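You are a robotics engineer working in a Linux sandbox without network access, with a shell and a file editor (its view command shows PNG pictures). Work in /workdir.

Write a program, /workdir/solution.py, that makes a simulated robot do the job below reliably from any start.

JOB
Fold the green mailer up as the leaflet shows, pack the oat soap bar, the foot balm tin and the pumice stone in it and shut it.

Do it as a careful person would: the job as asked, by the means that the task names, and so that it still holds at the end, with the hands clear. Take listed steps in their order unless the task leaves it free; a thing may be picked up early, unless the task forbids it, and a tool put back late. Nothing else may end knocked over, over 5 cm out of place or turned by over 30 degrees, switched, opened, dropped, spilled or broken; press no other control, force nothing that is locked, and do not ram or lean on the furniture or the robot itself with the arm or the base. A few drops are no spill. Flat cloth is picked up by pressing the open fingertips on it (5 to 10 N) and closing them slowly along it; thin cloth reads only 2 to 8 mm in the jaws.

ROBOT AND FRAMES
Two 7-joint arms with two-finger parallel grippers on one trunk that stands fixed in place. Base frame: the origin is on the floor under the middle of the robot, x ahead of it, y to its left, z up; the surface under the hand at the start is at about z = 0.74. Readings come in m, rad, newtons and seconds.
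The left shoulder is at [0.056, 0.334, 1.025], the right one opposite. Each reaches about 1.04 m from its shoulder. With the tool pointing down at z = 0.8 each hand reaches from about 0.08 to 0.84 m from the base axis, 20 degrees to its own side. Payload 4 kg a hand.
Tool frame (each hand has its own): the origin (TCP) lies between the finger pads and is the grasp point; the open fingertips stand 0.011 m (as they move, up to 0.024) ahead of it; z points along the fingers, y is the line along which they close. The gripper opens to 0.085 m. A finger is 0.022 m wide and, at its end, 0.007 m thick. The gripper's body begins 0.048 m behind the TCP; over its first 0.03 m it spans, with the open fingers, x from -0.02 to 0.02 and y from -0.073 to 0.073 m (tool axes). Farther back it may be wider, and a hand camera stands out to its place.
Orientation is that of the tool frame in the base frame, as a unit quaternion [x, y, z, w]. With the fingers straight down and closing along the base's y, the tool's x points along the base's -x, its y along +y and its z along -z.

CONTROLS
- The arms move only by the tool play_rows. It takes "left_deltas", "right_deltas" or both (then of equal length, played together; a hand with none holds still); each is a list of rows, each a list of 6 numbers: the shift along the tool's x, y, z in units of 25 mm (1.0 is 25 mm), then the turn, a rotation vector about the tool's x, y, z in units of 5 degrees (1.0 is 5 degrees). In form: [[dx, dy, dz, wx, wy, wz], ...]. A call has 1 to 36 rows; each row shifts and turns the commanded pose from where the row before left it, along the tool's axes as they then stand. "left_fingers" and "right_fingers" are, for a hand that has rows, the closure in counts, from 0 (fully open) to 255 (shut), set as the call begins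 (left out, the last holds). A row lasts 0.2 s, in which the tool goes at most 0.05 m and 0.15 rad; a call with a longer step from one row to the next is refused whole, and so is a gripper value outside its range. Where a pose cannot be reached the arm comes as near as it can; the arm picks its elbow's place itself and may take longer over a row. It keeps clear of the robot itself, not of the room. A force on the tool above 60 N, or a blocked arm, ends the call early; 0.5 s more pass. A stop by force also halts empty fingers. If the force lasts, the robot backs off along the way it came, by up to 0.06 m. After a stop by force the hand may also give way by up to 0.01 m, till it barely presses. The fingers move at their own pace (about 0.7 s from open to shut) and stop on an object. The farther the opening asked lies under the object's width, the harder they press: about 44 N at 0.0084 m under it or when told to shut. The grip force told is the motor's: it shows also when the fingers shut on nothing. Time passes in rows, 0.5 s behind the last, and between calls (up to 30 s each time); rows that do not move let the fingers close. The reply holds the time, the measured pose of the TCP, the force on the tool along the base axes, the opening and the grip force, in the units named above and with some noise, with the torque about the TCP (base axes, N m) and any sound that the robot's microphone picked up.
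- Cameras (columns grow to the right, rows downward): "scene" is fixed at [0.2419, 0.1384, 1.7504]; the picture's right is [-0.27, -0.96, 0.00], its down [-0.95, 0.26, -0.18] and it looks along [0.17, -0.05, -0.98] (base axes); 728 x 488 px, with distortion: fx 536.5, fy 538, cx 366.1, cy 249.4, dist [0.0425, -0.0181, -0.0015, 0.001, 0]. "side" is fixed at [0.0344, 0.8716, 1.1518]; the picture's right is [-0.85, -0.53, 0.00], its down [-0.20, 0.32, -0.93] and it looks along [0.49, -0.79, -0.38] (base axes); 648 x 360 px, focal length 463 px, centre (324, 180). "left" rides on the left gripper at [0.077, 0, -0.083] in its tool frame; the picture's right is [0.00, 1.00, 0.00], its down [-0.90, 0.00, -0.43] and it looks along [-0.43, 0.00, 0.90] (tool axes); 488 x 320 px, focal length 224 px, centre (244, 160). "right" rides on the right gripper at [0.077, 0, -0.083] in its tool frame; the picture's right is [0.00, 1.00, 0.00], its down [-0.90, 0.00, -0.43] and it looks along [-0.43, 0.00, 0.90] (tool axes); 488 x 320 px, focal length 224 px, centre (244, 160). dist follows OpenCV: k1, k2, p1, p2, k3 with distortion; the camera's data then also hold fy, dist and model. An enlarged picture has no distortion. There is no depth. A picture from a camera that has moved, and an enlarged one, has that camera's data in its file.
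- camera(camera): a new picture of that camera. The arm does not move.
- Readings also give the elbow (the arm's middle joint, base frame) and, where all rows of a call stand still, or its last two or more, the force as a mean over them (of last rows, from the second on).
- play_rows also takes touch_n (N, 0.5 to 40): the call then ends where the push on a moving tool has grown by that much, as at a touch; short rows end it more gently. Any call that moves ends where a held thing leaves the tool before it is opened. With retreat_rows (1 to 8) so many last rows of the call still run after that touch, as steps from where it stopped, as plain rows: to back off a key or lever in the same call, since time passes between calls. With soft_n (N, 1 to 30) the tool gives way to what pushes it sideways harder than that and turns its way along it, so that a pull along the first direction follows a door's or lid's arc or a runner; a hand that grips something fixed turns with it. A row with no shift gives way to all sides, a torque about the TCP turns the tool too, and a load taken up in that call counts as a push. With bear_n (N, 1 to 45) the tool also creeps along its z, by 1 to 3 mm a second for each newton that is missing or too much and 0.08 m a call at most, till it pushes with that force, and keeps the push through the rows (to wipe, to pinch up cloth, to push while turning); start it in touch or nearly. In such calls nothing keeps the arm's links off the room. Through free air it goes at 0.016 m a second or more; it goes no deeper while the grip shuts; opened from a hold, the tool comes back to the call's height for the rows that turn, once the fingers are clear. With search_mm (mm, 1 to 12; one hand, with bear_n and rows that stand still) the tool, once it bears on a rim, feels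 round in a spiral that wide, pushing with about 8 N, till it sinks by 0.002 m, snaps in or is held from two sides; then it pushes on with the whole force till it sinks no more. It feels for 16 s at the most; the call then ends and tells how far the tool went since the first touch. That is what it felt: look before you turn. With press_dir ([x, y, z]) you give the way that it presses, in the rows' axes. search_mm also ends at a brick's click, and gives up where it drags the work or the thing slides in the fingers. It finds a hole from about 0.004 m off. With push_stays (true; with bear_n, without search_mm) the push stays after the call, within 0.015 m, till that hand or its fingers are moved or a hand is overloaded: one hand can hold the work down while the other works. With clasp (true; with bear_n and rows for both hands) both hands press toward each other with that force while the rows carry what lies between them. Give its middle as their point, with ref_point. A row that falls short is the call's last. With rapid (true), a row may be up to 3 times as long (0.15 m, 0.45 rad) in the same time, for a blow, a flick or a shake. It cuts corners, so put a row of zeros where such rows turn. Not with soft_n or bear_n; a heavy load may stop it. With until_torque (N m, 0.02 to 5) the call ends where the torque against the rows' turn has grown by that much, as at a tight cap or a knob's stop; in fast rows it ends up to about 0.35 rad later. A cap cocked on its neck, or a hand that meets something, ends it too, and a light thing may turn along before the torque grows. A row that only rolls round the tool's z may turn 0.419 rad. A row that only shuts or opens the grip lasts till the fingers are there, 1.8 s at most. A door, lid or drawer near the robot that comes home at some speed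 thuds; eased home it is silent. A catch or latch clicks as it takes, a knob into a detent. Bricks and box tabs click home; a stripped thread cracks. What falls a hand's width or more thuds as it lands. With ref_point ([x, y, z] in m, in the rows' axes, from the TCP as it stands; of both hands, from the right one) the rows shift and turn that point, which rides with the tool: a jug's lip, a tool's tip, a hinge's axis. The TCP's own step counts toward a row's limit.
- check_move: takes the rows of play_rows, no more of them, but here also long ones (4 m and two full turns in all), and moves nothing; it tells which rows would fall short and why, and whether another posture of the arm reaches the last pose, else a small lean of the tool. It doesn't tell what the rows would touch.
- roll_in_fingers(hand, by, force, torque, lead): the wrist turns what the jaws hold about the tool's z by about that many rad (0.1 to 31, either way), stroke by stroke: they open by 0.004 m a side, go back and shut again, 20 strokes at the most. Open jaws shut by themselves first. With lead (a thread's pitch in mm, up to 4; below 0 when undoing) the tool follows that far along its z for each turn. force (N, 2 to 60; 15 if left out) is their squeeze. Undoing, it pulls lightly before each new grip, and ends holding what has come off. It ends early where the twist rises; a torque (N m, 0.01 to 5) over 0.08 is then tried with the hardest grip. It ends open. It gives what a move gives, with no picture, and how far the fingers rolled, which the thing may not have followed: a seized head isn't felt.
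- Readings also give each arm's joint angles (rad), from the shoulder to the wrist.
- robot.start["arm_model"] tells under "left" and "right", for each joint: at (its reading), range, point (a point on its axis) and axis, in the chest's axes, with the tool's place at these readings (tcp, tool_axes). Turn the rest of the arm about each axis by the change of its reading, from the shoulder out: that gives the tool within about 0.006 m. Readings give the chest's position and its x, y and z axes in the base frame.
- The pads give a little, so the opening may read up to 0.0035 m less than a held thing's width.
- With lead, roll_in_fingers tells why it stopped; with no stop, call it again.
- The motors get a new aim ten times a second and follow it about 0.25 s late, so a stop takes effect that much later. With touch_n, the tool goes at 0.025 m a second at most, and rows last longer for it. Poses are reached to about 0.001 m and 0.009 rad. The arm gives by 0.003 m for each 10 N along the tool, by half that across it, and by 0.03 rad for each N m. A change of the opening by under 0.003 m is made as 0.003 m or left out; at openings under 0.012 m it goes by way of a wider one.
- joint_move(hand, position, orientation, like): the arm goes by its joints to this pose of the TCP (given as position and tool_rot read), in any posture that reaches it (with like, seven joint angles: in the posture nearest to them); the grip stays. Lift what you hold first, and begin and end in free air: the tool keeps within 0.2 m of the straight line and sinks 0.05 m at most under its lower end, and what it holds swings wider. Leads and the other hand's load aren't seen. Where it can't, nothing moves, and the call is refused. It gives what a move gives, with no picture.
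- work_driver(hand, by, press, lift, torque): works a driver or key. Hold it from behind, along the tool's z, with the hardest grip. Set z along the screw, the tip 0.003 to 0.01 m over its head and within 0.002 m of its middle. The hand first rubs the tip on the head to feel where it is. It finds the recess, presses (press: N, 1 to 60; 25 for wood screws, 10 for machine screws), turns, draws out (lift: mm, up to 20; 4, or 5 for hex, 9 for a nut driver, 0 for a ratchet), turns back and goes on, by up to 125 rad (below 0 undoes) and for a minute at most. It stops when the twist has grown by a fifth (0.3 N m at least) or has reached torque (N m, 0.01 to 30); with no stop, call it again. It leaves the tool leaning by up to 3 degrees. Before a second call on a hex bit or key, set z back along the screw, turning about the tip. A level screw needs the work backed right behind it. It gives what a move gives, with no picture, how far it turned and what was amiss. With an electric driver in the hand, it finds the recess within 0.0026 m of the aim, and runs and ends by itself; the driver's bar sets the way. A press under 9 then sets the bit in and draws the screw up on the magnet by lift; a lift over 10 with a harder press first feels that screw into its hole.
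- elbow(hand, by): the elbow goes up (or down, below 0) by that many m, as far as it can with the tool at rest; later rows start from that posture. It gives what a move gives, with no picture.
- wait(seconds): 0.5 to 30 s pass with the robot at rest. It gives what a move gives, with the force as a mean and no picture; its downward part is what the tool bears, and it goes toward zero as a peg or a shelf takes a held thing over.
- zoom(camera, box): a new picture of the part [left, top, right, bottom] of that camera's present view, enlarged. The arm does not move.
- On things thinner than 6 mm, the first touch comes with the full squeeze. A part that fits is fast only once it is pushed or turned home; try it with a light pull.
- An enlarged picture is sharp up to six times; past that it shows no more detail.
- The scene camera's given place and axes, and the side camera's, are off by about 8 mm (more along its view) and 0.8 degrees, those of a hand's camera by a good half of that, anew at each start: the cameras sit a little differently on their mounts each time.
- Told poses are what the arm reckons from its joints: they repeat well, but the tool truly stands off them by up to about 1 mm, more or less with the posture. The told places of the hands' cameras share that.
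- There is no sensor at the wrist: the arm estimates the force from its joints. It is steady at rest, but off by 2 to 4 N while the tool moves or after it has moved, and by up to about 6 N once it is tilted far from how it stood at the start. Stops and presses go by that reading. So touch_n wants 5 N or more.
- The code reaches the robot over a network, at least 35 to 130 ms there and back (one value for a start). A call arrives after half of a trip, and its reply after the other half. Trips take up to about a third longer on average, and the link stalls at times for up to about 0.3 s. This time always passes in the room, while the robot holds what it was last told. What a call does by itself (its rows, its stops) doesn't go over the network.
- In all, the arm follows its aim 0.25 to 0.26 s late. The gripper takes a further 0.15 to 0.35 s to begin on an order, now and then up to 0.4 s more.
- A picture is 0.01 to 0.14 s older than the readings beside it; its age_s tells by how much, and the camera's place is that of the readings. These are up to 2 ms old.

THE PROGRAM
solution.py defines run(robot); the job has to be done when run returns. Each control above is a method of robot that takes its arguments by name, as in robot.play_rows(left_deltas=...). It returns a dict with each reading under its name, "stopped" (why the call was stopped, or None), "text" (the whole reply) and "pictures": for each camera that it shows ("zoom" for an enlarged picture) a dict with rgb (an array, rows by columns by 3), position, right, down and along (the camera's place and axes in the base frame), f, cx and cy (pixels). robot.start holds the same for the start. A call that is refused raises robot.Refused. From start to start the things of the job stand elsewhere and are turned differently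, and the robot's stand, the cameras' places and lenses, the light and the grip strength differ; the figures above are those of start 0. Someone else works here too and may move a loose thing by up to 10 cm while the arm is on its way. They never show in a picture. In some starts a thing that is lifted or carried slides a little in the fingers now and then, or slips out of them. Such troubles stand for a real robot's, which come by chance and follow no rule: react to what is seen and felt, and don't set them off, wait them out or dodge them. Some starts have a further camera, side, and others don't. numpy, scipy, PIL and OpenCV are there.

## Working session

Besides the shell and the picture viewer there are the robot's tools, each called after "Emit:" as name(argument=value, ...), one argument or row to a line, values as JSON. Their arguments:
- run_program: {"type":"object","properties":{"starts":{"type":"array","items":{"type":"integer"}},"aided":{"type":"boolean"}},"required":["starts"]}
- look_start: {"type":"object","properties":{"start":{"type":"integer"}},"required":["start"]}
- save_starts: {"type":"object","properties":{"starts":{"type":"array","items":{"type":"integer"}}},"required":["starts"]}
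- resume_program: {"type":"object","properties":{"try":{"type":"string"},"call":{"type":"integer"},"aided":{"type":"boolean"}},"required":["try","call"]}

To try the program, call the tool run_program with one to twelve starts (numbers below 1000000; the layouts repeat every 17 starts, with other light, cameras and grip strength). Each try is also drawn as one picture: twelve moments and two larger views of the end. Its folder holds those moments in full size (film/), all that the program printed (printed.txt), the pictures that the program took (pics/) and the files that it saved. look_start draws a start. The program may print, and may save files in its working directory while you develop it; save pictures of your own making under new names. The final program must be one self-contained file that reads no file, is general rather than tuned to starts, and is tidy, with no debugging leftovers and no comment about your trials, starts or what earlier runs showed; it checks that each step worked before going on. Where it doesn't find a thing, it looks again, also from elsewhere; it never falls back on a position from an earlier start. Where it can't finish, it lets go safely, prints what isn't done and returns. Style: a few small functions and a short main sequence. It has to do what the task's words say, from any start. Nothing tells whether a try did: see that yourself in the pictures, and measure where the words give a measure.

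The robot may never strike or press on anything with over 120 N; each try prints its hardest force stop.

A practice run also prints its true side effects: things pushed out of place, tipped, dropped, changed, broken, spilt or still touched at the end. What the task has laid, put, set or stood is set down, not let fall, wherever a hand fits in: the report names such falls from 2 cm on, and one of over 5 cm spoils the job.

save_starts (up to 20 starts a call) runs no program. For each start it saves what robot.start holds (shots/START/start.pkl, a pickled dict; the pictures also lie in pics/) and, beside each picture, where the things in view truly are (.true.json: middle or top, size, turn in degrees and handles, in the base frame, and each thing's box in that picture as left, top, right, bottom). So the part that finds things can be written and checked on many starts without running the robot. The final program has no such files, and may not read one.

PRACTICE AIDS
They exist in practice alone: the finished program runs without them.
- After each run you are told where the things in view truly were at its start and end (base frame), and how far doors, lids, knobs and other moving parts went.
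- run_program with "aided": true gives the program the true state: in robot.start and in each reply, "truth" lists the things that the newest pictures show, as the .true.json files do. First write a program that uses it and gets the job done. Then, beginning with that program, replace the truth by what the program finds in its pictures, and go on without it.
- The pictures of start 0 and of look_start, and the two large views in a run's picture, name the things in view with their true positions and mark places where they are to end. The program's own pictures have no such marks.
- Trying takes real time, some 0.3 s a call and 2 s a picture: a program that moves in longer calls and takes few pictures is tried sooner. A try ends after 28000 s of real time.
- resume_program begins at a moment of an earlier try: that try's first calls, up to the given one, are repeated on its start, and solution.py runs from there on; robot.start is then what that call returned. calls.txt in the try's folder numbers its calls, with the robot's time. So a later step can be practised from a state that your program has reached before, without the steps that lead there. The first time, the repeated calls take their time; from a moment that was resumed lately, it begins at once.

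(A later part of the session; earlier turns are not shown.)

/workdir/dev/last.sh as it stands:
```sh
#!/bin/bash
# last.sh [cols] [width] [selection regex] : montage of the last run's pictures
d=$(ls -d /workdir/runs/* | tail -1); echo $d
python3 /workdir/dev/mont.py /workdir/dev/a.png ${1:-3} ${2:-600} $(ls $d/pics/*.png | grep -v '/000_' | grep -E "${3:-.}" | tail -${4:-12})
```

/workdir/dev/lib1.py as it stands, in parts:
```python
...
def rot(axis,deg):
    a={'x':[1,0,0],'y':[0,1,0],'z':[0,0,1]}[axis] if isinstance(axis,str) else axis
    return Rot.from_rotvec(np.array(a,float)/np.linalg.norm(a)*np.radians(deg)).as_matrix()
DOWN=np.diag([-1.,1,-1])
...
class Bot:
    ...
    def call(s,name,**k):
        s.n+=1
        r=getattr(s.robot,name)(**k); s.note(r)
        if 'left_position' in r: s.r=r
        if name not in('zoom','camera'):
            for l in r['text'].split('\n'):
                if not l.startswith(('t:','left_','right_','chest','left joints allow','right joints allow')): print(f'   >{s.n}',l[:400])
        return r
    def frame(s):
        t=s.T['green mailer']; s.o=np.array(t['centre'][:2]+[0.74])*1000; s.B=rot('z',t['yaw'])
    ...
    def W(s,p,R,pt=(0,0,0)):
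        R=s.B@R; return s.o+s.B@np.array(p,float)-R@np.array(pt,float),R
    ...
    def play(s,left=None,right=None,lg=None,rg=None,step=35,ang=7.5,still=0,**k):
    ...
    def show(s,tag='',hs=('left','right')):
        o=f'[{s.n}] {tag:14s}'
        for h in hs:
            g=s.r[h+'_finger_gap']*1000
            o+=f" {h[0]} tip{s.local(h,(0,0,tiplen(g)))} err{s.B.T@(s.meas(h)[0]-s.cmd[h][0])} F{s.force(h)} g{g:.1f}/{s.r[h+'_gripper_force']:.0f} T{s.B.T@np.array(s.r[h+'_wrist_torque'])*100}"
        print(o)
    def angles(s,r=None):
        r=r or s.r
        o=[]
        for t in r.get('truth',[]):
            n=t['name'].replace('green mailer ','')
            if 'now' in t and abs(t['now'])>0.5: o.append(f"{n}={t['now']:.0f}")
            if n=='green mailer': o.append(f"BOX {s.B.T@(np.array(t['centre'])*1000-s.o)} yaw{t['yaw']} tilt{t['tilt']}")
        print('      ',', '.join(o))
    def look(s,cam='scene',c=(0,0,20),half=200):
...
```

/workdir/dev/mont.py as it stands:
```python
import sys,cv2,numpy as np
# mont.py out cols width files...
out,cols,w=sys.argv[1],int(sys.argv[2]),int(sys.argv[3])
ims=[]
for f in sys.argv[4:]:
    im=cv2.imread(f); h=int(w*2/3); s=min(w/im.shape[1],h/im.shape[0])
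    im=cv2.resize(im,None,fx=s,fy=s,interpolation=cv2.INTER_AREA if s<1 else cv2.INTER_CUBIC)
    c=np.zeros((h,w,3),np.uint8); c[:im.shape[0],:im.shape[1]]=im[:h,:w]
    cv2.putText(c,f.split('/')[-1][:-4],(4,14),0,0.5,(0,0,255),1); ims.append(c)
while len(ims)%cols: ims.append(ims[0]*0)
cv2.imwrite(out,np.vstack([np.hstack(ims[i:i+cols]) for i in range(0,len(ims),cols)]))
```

Emit:
run_program(
  starts=[0],
  aided=true,
)

```text
start 0: the program ran to its end; ended at 36 s after 20 calls; force stops 0; side effects: gift mailer is still touched; picture: runs/012_start0/film.png
truly, at the start (base frame, m): green mailer middle [0.405, 0.232, 0.741], turned -72.0 degrees; oat soap bar middle [0.469, -0.124, 0.755], turned 89.0 degrees; green mailer inside top [0.409, 0.233, 0.743], turned -72.0 degrees; foot balm tin middle [0.391, -0.122, 0.754], turned 89.0 degrees; pumice stone middle [0.313, -0.12, 0.755], turned 89.0 degrees; green mailer left lid wing middle [0.533, 0.376, 0.741], turned to 0.0 degrees (shut 90.0, open 0.0); green mailer left back ear middle [0.45, 0.361, 0.741], turned to 0.0 degrees (shut 90.0, open 0.0); green mailer lid middle [0.562, 0.282, 0.741], turned to -0.0 degrees (shut 90.0, open 0.0); gift tray middle [0.391, -0.122, 0.746], turned 89.0 degrees; green mailer back wall middle [0.485, 0.258, 0.741], turned to -0.0 degrees (shut 90.0, open 0.0); green mailer tuck flap middle [0.636, 0.306, 0.741], turned to -0.0 degrees (shut 90.0, open 0.0); green mailer left outer wall middle [0.37, 0.344, 0.741], turned to -0.0 degrees (shut 90.0, open 0.0); green mailer left wall top middle [0.36, 0.375, 0.741], turned to 0.0 degrees (shut 90.0, open 0.0); green mailer right inner wall middle [0.461, 0.059, 0.741], turned to 0.0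 degrees (shut 90.0, open 0.0); green mailer left inner wall middle [0.35, 0.405, 0.741], turned to 0.0 degrees (shut 90.0, open 0.0); green mailer right lid wing middle [0.592, 0.189, 0.741], turned to 0.0 degrees (shut 90.0, open 0.0)
truly, at the end (base frame, m): green mailer middle [0.412, 0.234, 0.741], turned -72.0 degrees; oat soap bar middle [0.469, -0.124, 0.755], turned 89.0 degrees; green mailer inside top [0.416, 0.235, 0.743], turned -72.0 degrees; foot balm tin middle [0.391, -0.122, 0.754], turned 89.0 degrees; pumice stone middle [0.313, -0.12, 0.755], turned 89.0 degrees; green mailer back wall middle [0.491, 0.26, 0.742], turned to 0.0 degrees (shut 90.0, open 0.0); green mailer front wall middle [0.335, 0.209, 0.753], turned to 22.8 degrees (shut 90.0, open 0.0); green mailer right front ear middle [0.37, 0.106, 0.752], turned to 0.0 degrees (shut 90.0, open 0.0); green mailer right back ear middle [0.523, 0.157, 0.742], turned to 0.0 degrees (shut 90.0, open 0.0); green mailer right outer wall middle [0.449, 0.123, 0.742], turned to 0.0 degrees (shut 90.0, open 0.0); green mailer lid middle [0.568, 0.286, 0.742], turned to -0.0 degrees (shut 90.0, open 0.0); green mailer left back ear middle [0.455, 0.363, 0.742], turned to 0.1 degrees (shut 90.0, open 0.0); green mailer left outer wall middle [0.375, 0.346, 0.742], turned to 0.1 degrees (shut 90.0, open 0.0); green mailer right wall top middle [0.459, 0.092, 0.742], turned to -0.0 degrees (shut 90.0, open 0.0); green mailer left front ear middle [0.302, 0.312, 0.752], turned to 0.0 degrees (shut 90.0, open 0.0); green mailer right lid wing middle [0.599, 0.193, 0.742], turned to 0.0 degrees (shut 90.0, open 0.0)
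truly, parts that move: green mailer left lid wing turns from 90 (shut) to 0 (open) degrees: 0 at the start, 0 to 0 on the way, 0 at the end; green mailer left back ear turns from 90 (shut) to 0 (open) degrees: 0 at the start, 0 to 0.1 on the way, 0.1 at the end; green mailer lid turns from 90 (shut) to 0 (open) degrees: -0 at the start, -0 to -0 on the way, -0 at the end; green mailer back wall turns from 90 (shut) to 0 (open) degrees: -0 at the start, -0 to 0.1 on the way, 0 at the end; green mailer tuck flap turns from 90 (shut) to 0 (open) degrees: -0 at the start, -0 to -0 on the way, -0 at the end; green mailer left outer wall turns from 90 (shut) to 0 (open) degrees: -0 at the start, -0 to 0.1 on the way, 0.1 at the end; green mailer left wall top turns from 90 (shut) to 0 (open) degrees: 0 at the start, 0 to 0 on the way, -0 at the end; green mailer right inner wall turns from 90 (shut) to 0 (open) degrees: 0 at the start, 0 to 0 on the way, 0 at the end
[2] L press        l tip[25.1 40.   3.2] err[-0.1 -0.1 10.1] F[-4.9  1.7 24.4] g0.0/35 T[-76.3 -30.9 -33. ]
[4] R down         r tip[ 28.4 -77.7   3.1] err[-0.5 -0.1  2.1] F[ 1.6 -0.2  3.5] g85.2/0 T[-35.6  26.3   6. ]
[5] R in           r tip[ 29.2 -65.6   2.3] err[-1.3 -6.4  0.1] F[  0.9 -10.6   4.2] g85.6/0 T[-31.    4.8  30. ]
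       BOX [-1.   3.5  1. ] yaw-72.0 tilt0
[7] R roll         r tip[ 29.4 -63.9   8.4] err[-0.6 -6.4 -2.9] F[ 0.5 -7.   0.9] g85.2/0 T[-36.9  -6.9  11. ]
       BOX [-0.4  5.4  1. ] yaw-72.0 tilt0, front wall=5
[9] R tilt         r tip[ 26.9 -70.8  35.7] err[ 0.1 -6.5 -3. ] F[ 1.  -8.5 -0.1] g85.6/0 T[-52.6   9.7 -20. ]
       BOX [-0.   6.3  2. ] yaw-72.0 tilt0, front wall=9
[11] R 25           r tip[ 26.5 -65.8  43.8] err[-0.3 -4.2 -2.8] F[-0.4 -6.8  0.1] g85.6/0 T[-44.3   9.2 -38. ]
       BOX [0.3 7.3 2. ] yaw-72.0 tilt0, front wall=20
[13] R 35           r tip[ 26.8 -61.5  51.2] err[-0.  -3.9 -2. ] F[-1.1 -4.8  0.3] g85.6/1 T[-55.9 -13.4 -35. ]
       BOX [0.3 7.3 2. ] yaw-72.0 tilt0, front wall=29
[15] R 45           r tip[ 26.7 -55.9  57.5] err[-0.1 -3.2 -1.6] F[-1.1 -3.3  0. ] g85.6/0 T[-39.9   3.5 -26. ]
       BOX [0.3 7.3 2. ] yaw-72.0 tilt0, front wall=37
[17] R 60           r tip[ 26.9 -47.   64.1] err[ 0.1 -3.3 -2. ] F[-0.8 -4.1  0.8] g85.6/0 T[-57.6  10.3 -23. ]
       BOX [0.3 7.3 2. ] yaw-72.0 tilt0, front wall=49
[19] R off          r tip[ 26.4 -92.4  53.4] err[-0.3  0.1  0.4] F[0.1 1.3 1.3] g85.2/0 T[-24.8  17.5 -10. ]
       BOX [0.3 7.3 1. ] yaw-72.0 tilt0, front wall=23
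```

```bash
cd /workdir; dev/last.sh 3 500
```

```text
/workdir/runs/012_start0
```

View /workdir/dev/a.png

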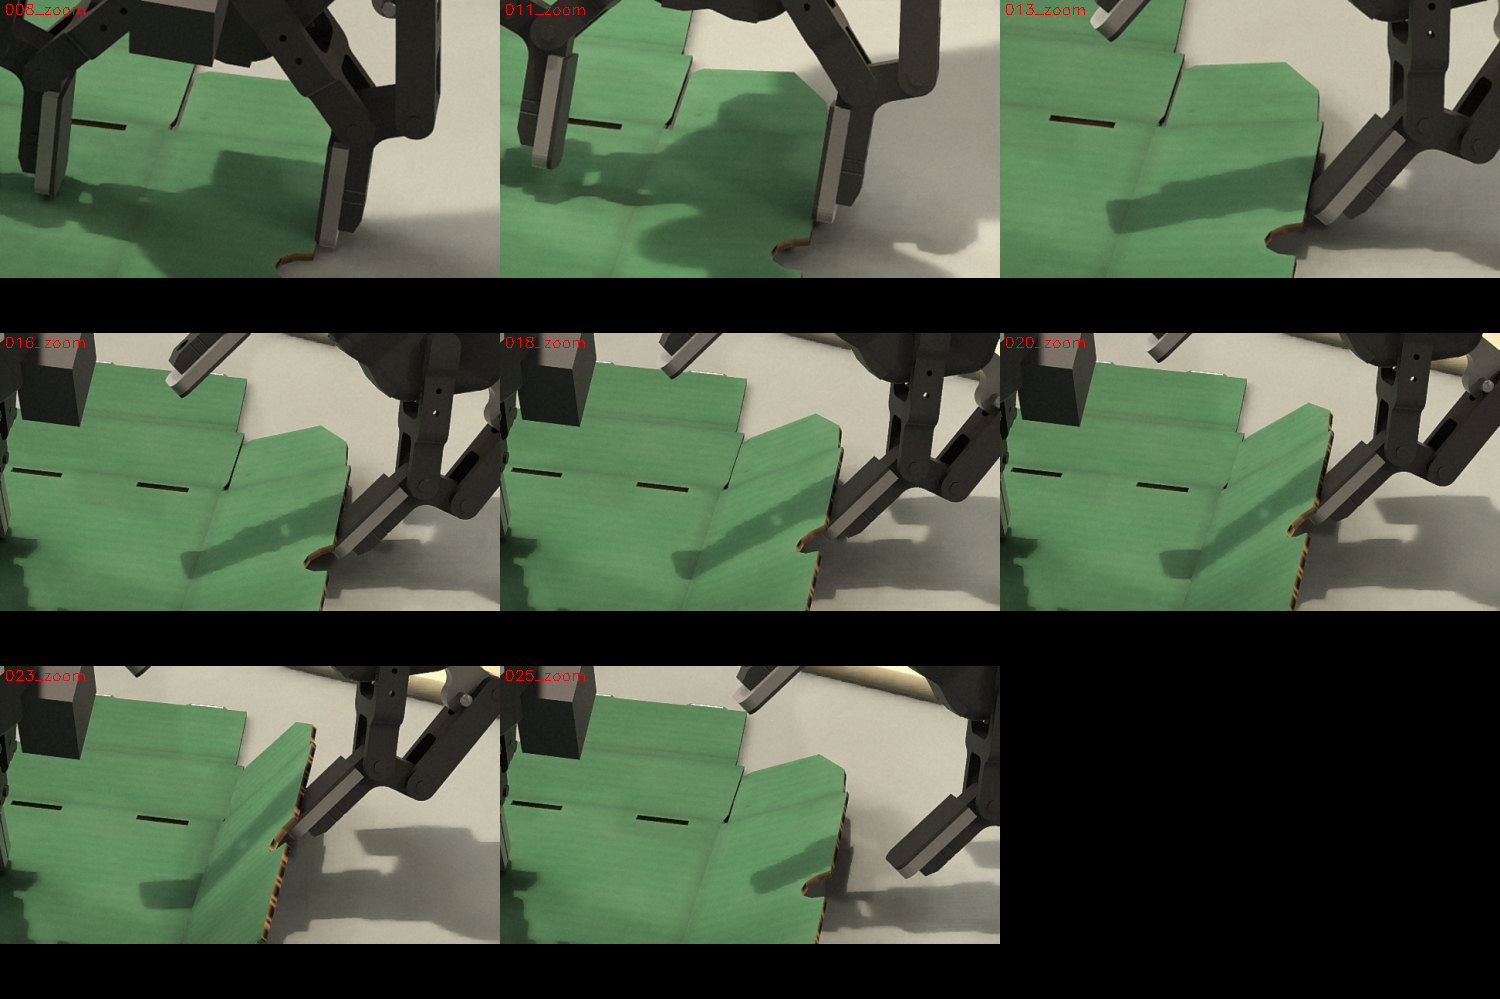

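```bash
cd /workdir; cat > dev/e7.py <<'EOF'
def run(robot):
    b=Bot(robot); b.call('camera',camera='side'); b.frame(); H=['right']
    def P(a,r,th):
        a=np.radians(a); return b.W((25,-54-r*np.cos(a)-1.5*np.sin(a),1.5+r*np.sin(a)-1.5*np.cos(a)),rot('x',th)@DOWN,(0,6.5,24.2))
    b.play(right=[P(15,80,55)],rg=0,still=2)
    b.play(right=[P(14,52,55)],step=8)
    prev=14
    for a in (60,80,100,120,135):
        b.play(right=[P(x,50,55) for x in np.arange(prev,a+1,(a-prev)/10)],step=10,still=4); b.show(f'R {a}',H); b.look('side',(0,-50,30),120)
        prev=max(14,a-45)
        b.play(right=[P(x,50,55) for x in np.arange(a,prev-1,-(a-prev)/6)],step=10,still=4); b.show(f'R off',H); b.angles()
    b.call('wait',seconds=10); b.angles(); b.call('wait',seconds=30); b.angles(); b.call('wait',seconds=30); b.angles()
EOF
sed -i 's/o.append(f"{n}={t\[.now.\]:.0f}")/o.append(f"{n}={t[\x27now\x27]:.1f}")/' dev/lib1.py; grep -n "now" dev/lib1.py
cat dev/lib1.py dev/e7.py > solution.py
```

```text
77:            if 'now' in t and abs(t['now'])>0.5: o.append(f"{n}={t['now']:.1f}")
```

Emit:
resume_program(
  try="runs/012_start0",
  call=19,
  aided=true,
)

```text
start 0: the program ran to its end; ended at 147 s after 22 calls; force stops 0; side effects: gift mailer is still touched; gift mailer front is still touched; picture: runs/013_start0/film.png
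truly, at the start (base frame, m): green mailer middle [0.405, 0.232, 0.741], turned -72.0 degrees; oat soap bar middle [0.469, -0.124, 0.755], turned 89.0 degrees; green mailer inside top [0.409, 0.233, 0.743], turned -72.0 degrees; foot balm tin middle [0.391, -0.122, 0.754], turned 89.0 degrees; pumice stone middle [0.313, -0.12, 0.755], turned 89.0 degrees; green mailer left lid wing middle [0.533, 0.376, 0.741], turned to 0.0 degrees (shut 90.0, open 0.0); green mailer left back ear middle [0.45, 0.361, 0.741], turned to 0.0 degrees (shut 90.0, open 0.0); green mailer lid middle [0.562, 0.282, 0.741], turned to -0.0 degrees (shut 90.0, open 0.0); gift tray middle [0.391, -0.122, 0.746], turned 89.0 degrees; green mailer back wall middle [0.485, 0.258, 0.741], turned to -0.0 degrees (shut 90.0, open 0.0); green mailer tuck flap middle [0.636, 0.306, 0.741], turned to -0.0 degrees (shut 90.0, open 0.0); green mailer left outer wall middle [0.37, 0.344, 0.741], turned to -0.0 degrees (shut 90.0, open 0.0); green mailer left wall top middle [0.36, 0.375, 0.741], turned to 0.0 degrees (shut 90.0, open 0.0); green mailer right inner wall middle [0.461, 0.059, 0.741], turned to 0.0 degrees (shut 90.0, open 0.0); green mailer left inner wall middle [0.35, 0.405, 0.741], turned to 0.0 degrees (shut 90.0, open 0.0); green mailer right lid wing middle [0.592, 0.189, 0.741], turned to 0.0 degrees (shut 90.0, open 0.0)
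truly, at the end (base frame, m): green mailer middle [0.411, 0.234, 0.741], turned -72.0 degrees; oat soap bar middle [0.469, -0.124, 0.755], turned 89.0 degrees; green mailer inside top [0.415, 0.235, 0.743], turned -72.0 degrees; foot balm tin middle [0.391, -0.122, 0.754], turned 89.0 degrees; pumice stone middle [0.313, -0.12, 0.755], turned 89.0 degrees; green mailer front wall middle [0.359, 0.217, 0.77], turned to 88.8 degrees (shut 90.0, open 0.0); green mailer back wall middle [0.49, 0.26, 0.742], turned to 0.1 degrees (shut 90.0, open 0.0); green mailer right front ear middle [0.393, 0.114, 0.769], turned to -0.2 degrees (shut 90.0, open 0.0); green mailer right back ear middle [0.523, 0.156, 0.742], turned to 0.0 degrees (shut 90.0, open 0.0); green mailer right outer wall middle [0.448, 0.122, 0.742], turned to 0.0 degrees (shut 90.0, open 0.0); green mailer lid middle [0.568, 0.285, 0.742], turned to -0.0 degrees (shut 90.0, open 0.0); green mailer left back ear middle [0.455, 0.362, 0.742], turned to 0.1 degrees (shut 90.0, open 0.0); green mailer left outer wall middle [0.375, 0.345, 0.742], turned to 0.0 degrees (shut 90.0, open 0.0); green mailer left front ear middle [0.325, 0.32, 0.769], turned to -0.2 degrees (shut 90.0, open 0.0); green mailer right wall top middle [0.458, 0.091, 0.742], turned to -0.0 degrees (shut 90.0, open 0.0); green mailer right lid wing middle [0.599, 0.192, 0.742], turned to 0.0 degrees (shut 90.0, open 0.0)
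truly, parts that move: green mailer left lid wing turns from 90 (shut) to 0 (open) degrees: 0 at the start, 0 to 0 on the way, 0 at the end; green mailer left back ear turns from 90 (shut) to 0 (open) degrees: 0 at the start, 0 to 0.1 on the way, 0.1 at the end; green mailer lid turns from 90 (shut) to 0 (open) degrees: -0 at the start, -0 to -0 on the way, -0 at the end; green mailer back wall turns from 90 (shut) to 0 (open) degrees: -0 at the start, -0 to 0.3 on the way, 0.1 at the end; green mailer tuck flap turns from 90 (shut) to 0 (open) degrees: -0 at the start, -0 to -0 on the way, -0 at the end; green mailer left outer wall turns from 90 (shut) to 0 (open) degrees: -0 at the start, -0 to 0.1 on the way, 0 at the end; green mailer left wall top turns from 90 (shut) to 0 (open) degrees: 0 at the start, 0 to 0 on the way, -0 at the end; green mailer right inner wall turns from 90 (shut) to 0 (open) degrees: 0 at the start, 0 to 0 on the way, 0 at the end
[4] R 60           r tip[ 24.7 -84.5  38.1] err[-0.3 -0.5 -0.5] F[-0.2 -2.3 -1.7] g0.0/35 T[-27.4  25.7 -22. ]
       BOX [0. 0. 2.] yaw-72.0 tilt0, front wall=60.2
[7] R off          r tip[  25.4 -108.6   10.5] err[ 0.3 -2.3  2.9] F[ 1.4 -6.5  5.3] g0.0/35 T[-21.9  10.3 -28. ]
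       BOX [0. 0. 1.] yaw-72.0 tilt0, front wall=21.1
[8] R 80           r tip[ 25.  -69.4  45.9] err[-0.  -1.5  0.8] F[-1.6 -2.7  1. ] g0.0/35 T[ -9.5   3.1 -44. ]
       BOX [0. 0. 1.] yaw-72.0 tilt0, front wall=76.8
[10] R off          r tip[  25.4 -100.9   24.5] err[ 0.3 -1.4  0.9] F[ 0.2 -2.7  2.5] g0.0/35 T[ -9.9  18.  -31. ]
       BOX [0. 0. 1.] yaw-72.0 tilt0, front wall=37.2
[11] R 100          r tip[ 24.5 -52.5  46.4] err[-0.6 -2.   0.7] F[-0.6 -2.4  3.5] g0.0/35 T[-16.3  24.2 -26. ]
       BOX [0. 0. 1.] yaw-72.0 tilt0, front wall=96.0
[13] R off          r tip[ 25.2 -88.5  36.6] err[ 0.1 -0.9  0.3] F[ 0.8 -1.5  3.5] g0.0/35 T[-20.7  17.2 -31. ]
       BOX [0. 0. 1.] yaw-72.0 tilt0, front wall=55.3
[14] R 120          r tip[ 24.9 -34.9  41.6] err[-0.1 -0.9  1.4] F[-1.7 -2.2  4.7] g0.0/35 T[-32.7  15.9 -36. ]
       BOX [0. 0. 1.] yaw-72.0 tilt0, front wall=117.4
[16] R off          r tip[ 25.  -72.5  44.9] err[-0.  -0.4  0.8] F[-0.7 -0.6  2.1] g0.0/36 T[-31.1  14.3 -36. ]
       BOX [0. 0. 1.] yaw-72.0 tilt0, front wall=73.4
[17] R 135          r tip[ 24.7 -23.9  34.4] err[-0.3 -0.5  1.8] F[ 0.6 -0.8  5.7] g0.0/35 T[-53.   24.6   3. ]
       BOX [0. 0. 1.] yaw-72.0 tilt0, front wall=134.2
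[19] R off          r tip[ 25.6 -59.5  46.3] err[ 0.6 -0.2  0.1] F[0.5 0.8 0.8] g0.0/35 T[-47.1  33.2 -18. ]
       BOX [0. 0. 1.] yaw-72.0 tilt0, front wall=88.4
       BOX [0. 0. 1.] yaw-72.0 tilt0, front wall=88.5
       BOX [-0.3 -1.   1. ] yaw-72.0 tilt0, front wall=88.7
       BOX [-0.3 -1.   1. ] yaw-72.0 tilt0, front wall=88.8
```

```bash
cd /workdir; dev/last.sh 3 500 zoom
```

```text
/workdir/runs/013_start0
```

View /workdir/dev/a.png

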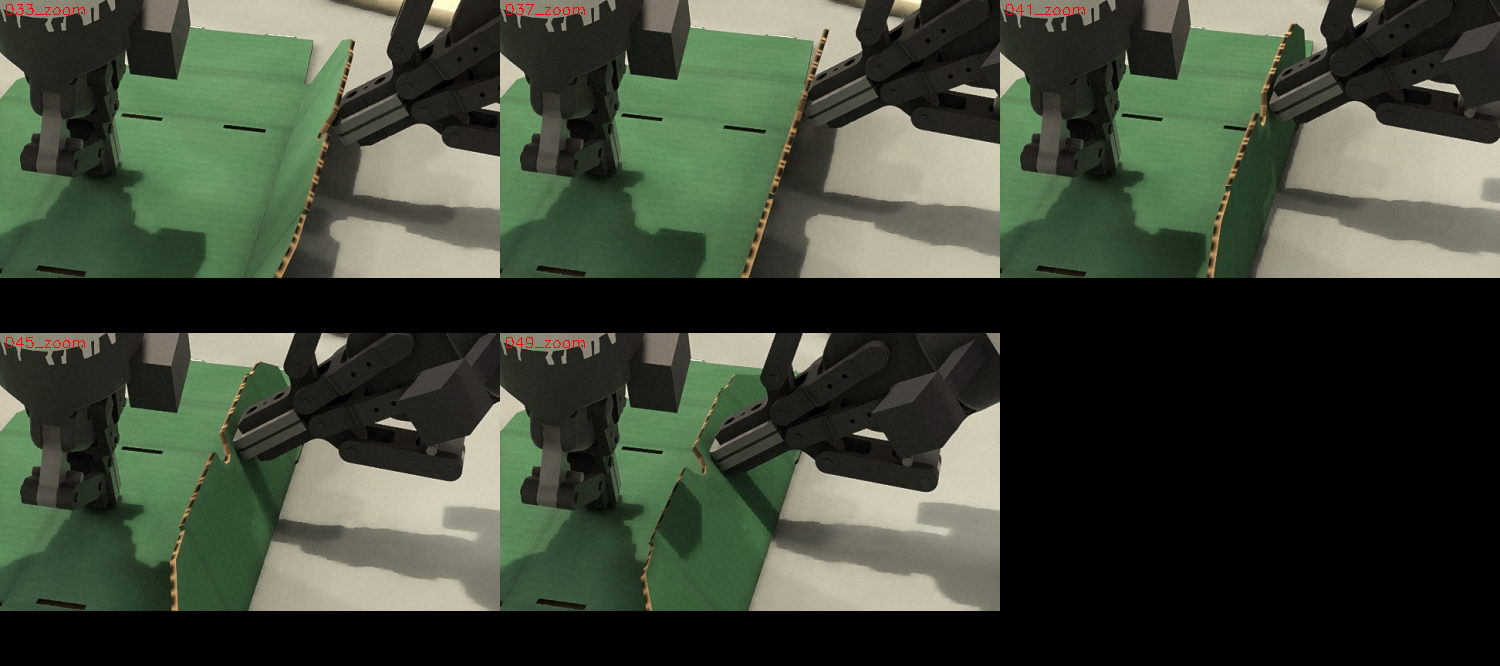

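```bash
cd /workdir; cat > dev/e7.py <<'EOF'
def run(robot):
    b=Bot(robot); b.call('camera',camera='side'); b.frame(); H=['right']
    def P(a,r,th):
        a=np.radians(a); return b.W((25,-54-r*np.cos(a)-1.5*np.sin(a),1.5+r*np.sin(a)-1.5*np.cos(a)),rot('x',th)@DOWN,(0,6.5,24.2))
    b.play(right=[P(20,80,45)],rg=0,still=2); b.angles()
    b.play(right=[P(16,52,45)],step=8)
    prev=16
    for a,w in ((60,0),(80,0),(100,0),(100,10),(100,0),(120,0),(135,0),(150,0)):
        b.play(right=[P(x,50,45) for x in np.linspace(prev,a,9)[1:]],step=10,still=2); b.show(f'R {a}',H); b.angles()
        if w: b.call('wait',seconds=w)
        prev=max(16,a*0.45-10)
        b.play(right=[P(x,50,45) for x in np.linspace(a,prev,7)[1:]],step=15,still=2); b.angles()
    b.call('wait',seconds=10); b.angles()
EOF
cat dev/lib1.py dev/e7.py > solution.py
```

```text
(no output)
```

Emit:
resume_program(
  try="runs/012_start0",
  call=19,
  aided=true,
)

```text
start 0: the program ran to its end; ended at 104 s after 21 calls; force stops 0; side effects: gift mailer is still touched; picture: runs/014_start0/film.png
truly, at the start (base frame, m): green mailer middle [0.405, 0.232, 0.741], turned -72.0 degrees; oat soap bar middle [0.469, -0.124, 0.755], turned 89.0 degrees; green mailer inside top [0.409, 0.233, 0.743], turned -72.0 degrees; foot balm tin middle [0.391, -0.122, 0.754], turned 89.0 degrees; pumice stone middle [0.313, -0.12, 0.755], turned 89.0 degrees; green mailer left lid wing middle [0.533, 0.376, 0.741], turned to 0.0 degrees (shut 90.0, open 0.0); green mailer left back ear middle [0.45, 0.361, 0.741], turned to 0.0 degrees (shut 90.0, open 0.0); green mailer lid middle [0.562, 0.282, 0.741], turned to -0.0 degrees (shut 90.0, open 0.0); gift tray middle [0.391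, -0.122, 0.746], turned 89.0 degrees; green mailer back wall middle [0.485, 0.258, 0.741], turned to -0.0 degrees (shut 90.0, open 0.0); green mailer tuck flap middle [0.636, 0.306, 0.741], turned to -0.0 degrees (shut 90.0, open 0.0); green mailer left outer wall middle [0.37, 0.344, 0.741], turned to -0.0 degrees (shut 90.0, open 0.0); green mailer left wall top middle [0.36, 0.375, 0.741], turned to 0.0 degrees (shut 90.0, open 0.0); green mailer right inner wall middle [0.461, 0.059, 0.741], turned to 0.0 degrees (shut 90.0, open 0.0); green mailer left inner wall middle [0.35, 0.405, 0.741], turned to 0.0 degrees (shut 90.0, open 0.0); green mailer right lid wing middle [0.592, 0.189, 0.741], turned to 0.0 degrees (shut 90.0, open 0.0)
truly, at the end (base frame, m): green mailer middle [0.412, 0.234, 0.741], turned -72.0 degrees; oat soap bar middle [0.469, -0.124, 0.755], turned 89.0 degrees; green mailer inside top [0.415, 0.235, 0.743], turned -72.0 degrees; foot balm tin middle [0.391, -0.122, 0.754], turned 89.0 degrees; pumice stone middle [0.313, -0.12, 0.755], turned 89.0 degrees; green mailer back wall middle [0.491, 0.26, 0.742], turned to 0.0 degrees (shut 90.0, open 0.0); green mailer front wall middle [0.354, 0.215, 0.769], turned to 76.2 degrees (shut 90.0, open 0.0); green mailer right front ear middle [0.386, 0.111, 0.768], turned to -6.0 degrees (shut 90.0, open 0.0); green mailer right back ear middle [0.523, 0.156, 0.742], turned to 0.0 degrees (shut 90.0, open 0.0); green mailer right outer wall middle [0.448, 0.122, 0.742], turned to 0.0 degrees (shut 90.0, open 0.0); green mailer lid middle [0.568, 0.285, 0.742], turned to -0.0 degrees (shut 90.0, open 0.0); green mailer left back ear middle [0.455, 0.363, 0.742], turned to 0.1 degrees (shut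 90.0, open 0.0); green mailer left outer wall middle [0.375, 0.346, 0.742], turned to 0.0 degrees (shut 90.0, open 0.0); green mailer left front ear middle [0.318, 0.317, 0.768], turned to -6.0 degrees (shut 90.0, open 0.0); green mailer right wall top middle [0.458, 0.092, 0.742], turned to -0.0 degrees (shut 90.0, open 0.0); green mailer right lid wing middle [0.599, 0.192, 0.742], turned to 0.0 degrees (shut 90.0, open 0.0)
truly, parts that move: green mailer left lid wing turns from 90 (shut) to 0 (open) degrees: 0 at the start, 0 to 0 on the way, 0 at the end; green mailer left back ear turns from 90 (shut) to 0 (open) degrees: 0 at the start, 0 to 0.1 on the way, 0.1 at the end; green mailer lid turns from 90 (shut) to 0 (open) degrees: -0 at the start, -0 to -0 on the way, -0 at the end; green mailer back wall turns from 90 (shut) to 0 (open) degrees: -0 at the start, -0 to -0 on the way, 0 at the end; green mailer tuck flap turns from 90 (shut) to 0 (open) degrees: -0 at the start, -0 to -0 on the way, -0 at the end; green mailer left outer wall turns from 90 (shut) to 0 (open) degrees: -0 at the start, -0 to 0.1 on the way, 0 at the end; green mailer left wall top turns from 90 (shut) to 0 (open) degrees: 0 at the start, 0 to 0 on the way, 0 at the end; green mailer right inner wall turns from 90 (shut) to 0 (open) degrees: 0 at the start, 0 to 0 on the way, 0 at the end
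       BOX [0. 0. 1.] yaw-72.0 tilt0, front wall=22.8
[4] R 60           r tip[ 24.7 -88.3  39.5] err[-0.4 -3.4  0.1] F[ 1.8 -5.8  3.5] g0.0/34 T[-21.7  30.2 -18. ]
       BOX [0. 0. 1.] yaw-72.0 tilt0, front wall=55.8
       BOX [0. 0. 1.] yaw-72.0 tilt0, front wall=19.3
[6] R 80           r tip[ 24.5 -70.7  46.8] err[-0.5 -1.9  1. ] F[ 0.1 -3.5  2.5] g0.0/34 T[-15.3  17.6 -11. ]
       BOX [0. 0. 1.] yaw-72.0 tilt0, front wall=76.5
       BOX [0. 0. 1.] yaw-72.0 tilt0, front wall=30.1
[8] R 100          r tip[ 24.4 -52.7  47.3] err[-0.7 -1.2  1. ] F[-2.1 -3.   2. ] g0.0/34 T[ -5.1   0.6 -17. ]
       BOX [0. 0. 1.] yaw-72.0 tilt0, front wall=96.5
       BOX [0. 0. 1.] yaw-72.0 tilt0, front wall=47.8
[10] R 100          r tip[ 25.  -52.1  46.5] err[-0.  -0.6  0.2] F[ 0.6 -3.   0.3] g0.0/33 T[-33.3  10.8 -19. ]
       BOX [0. 0. 1.] yaw-72.0 tilt0, front wall=97.5
       BOX [0. 0. 1.] yaw-72.0 tilt0, front wall=54.7
[13] R 100          r tip[ 25.1 -51.9  46.7] err[ 0.1 -0.5  0.4] F[-1.1 -2.1  1.7] g0.0/34 T[ -7.6   5.6 -20. ]
       BOX [0. 0. 1.] yaw-72.0 tilt0, front wall=97.6
       BOX [0. 0. 1.] yaw-72.0 tilt0, front wall=40.2
[15] R 120          r tip[ 24.8 -35.3  41.7] err[-0.3 -0.4  0.8] F[-2.4 -2.6  2.6] g0.0/34 T[ 10.8  -2.4 -21. ]
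       BOX [0. 0. 1.] yaw-72.0 tilt0, front wall=117.8
       BOX [0. 0. 1.] yaw-72.0 tilt0, front wall=61.8
[17] R 135          r tip[ 24.8 -24.3  34.2] err[-0.2  0.   1. ] F[-0.6 -0.9  3.4] g0.0/34 T[-17.9  22.6  -3. ]
       BOX [0. 0. 1.] yaw-72.0 tilt0, front wall=133.8
       BOX [0. 0. 1.] yaw-72.0 tilt0, front wall=68.7
[19] R 150          r tip[ 25.2 -18.9  28.6] err[ 0.1 -2.9  5.4] F[ 2.7 -8.7 13. ] g0.0/34 T[-24.7   1.7 -20. ]
       BOX [0. 0. 1.] yaw-72.0 tilt0, front wall=144.0, right front ear=-19.3, left front ear=-19.3
       BOX [0. 0. 1.] yaw-72.0 tilt0, front wall=76.2, right front ear=-6.0, left front ear=-6.0
       BOX [0. 0. 1.] yaw-72.0 tilt0, front wall=76.2, right front ear=-6.0, left front ear=-6.0
```

```bash
cd /workdir; cat runs/014_start0/calls.txt | tr '\n' ';'; ls runs/014_start0/film runs/014_start0/pics | tr '\n' ' '
```

```text
1 7.6 s play_rows;2 10.4 s play_rows;3 14.4 s play_rows;4 16.5 s play_rows;5 19.1 s play_rows;6 19.3 s zoom;7 21.9 s play_rows;8 22.0 s zoom;9 25.5 s play_rows;10 25.6 s zoom;11 27.5 s play_rows;12 27.6 s zoom;13 29.3 s play_rows;14 29.4 s zoom;15 31.1 s play_rows;16 31.2 s zoom;17 33.0 s play_rows;18 33.2 s zoom;19 35.8 s play_rows;20 36.1 s camera;21 40.7 s play_rows;22 42.2 s play_rows;23 44.9 s play_rows;24 47.1 s play_rows;25 49.8 s play_rows;26 52.0 s play_rows;27 54.6 s play_rows;28 56.9 s play_rows;29 59.5 s play_rows;30 70.2 s wait;31 72.4 s play_rows;32 75.0 s play_rows;33 77.3 s play_rows;34 79.9 s play_rows;35 82.1 s play_rows;36 84.8 s play_rows;37 87.0 s play_rows;38 91.3 s play_rows;39 93.5 s play_rows;40 104.1 s wait;runs/014_start0/film: 00_33s.png 01_41s.png 02_47s.png 03_47s.png 04_55s.png 05_70s.png 06_77s.png 07_85s.png 08_91s.png 09_91s.png 10_104s.png 11_104s.png  runs/014_start0/pics: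 027_side.json 027_side.png 
```

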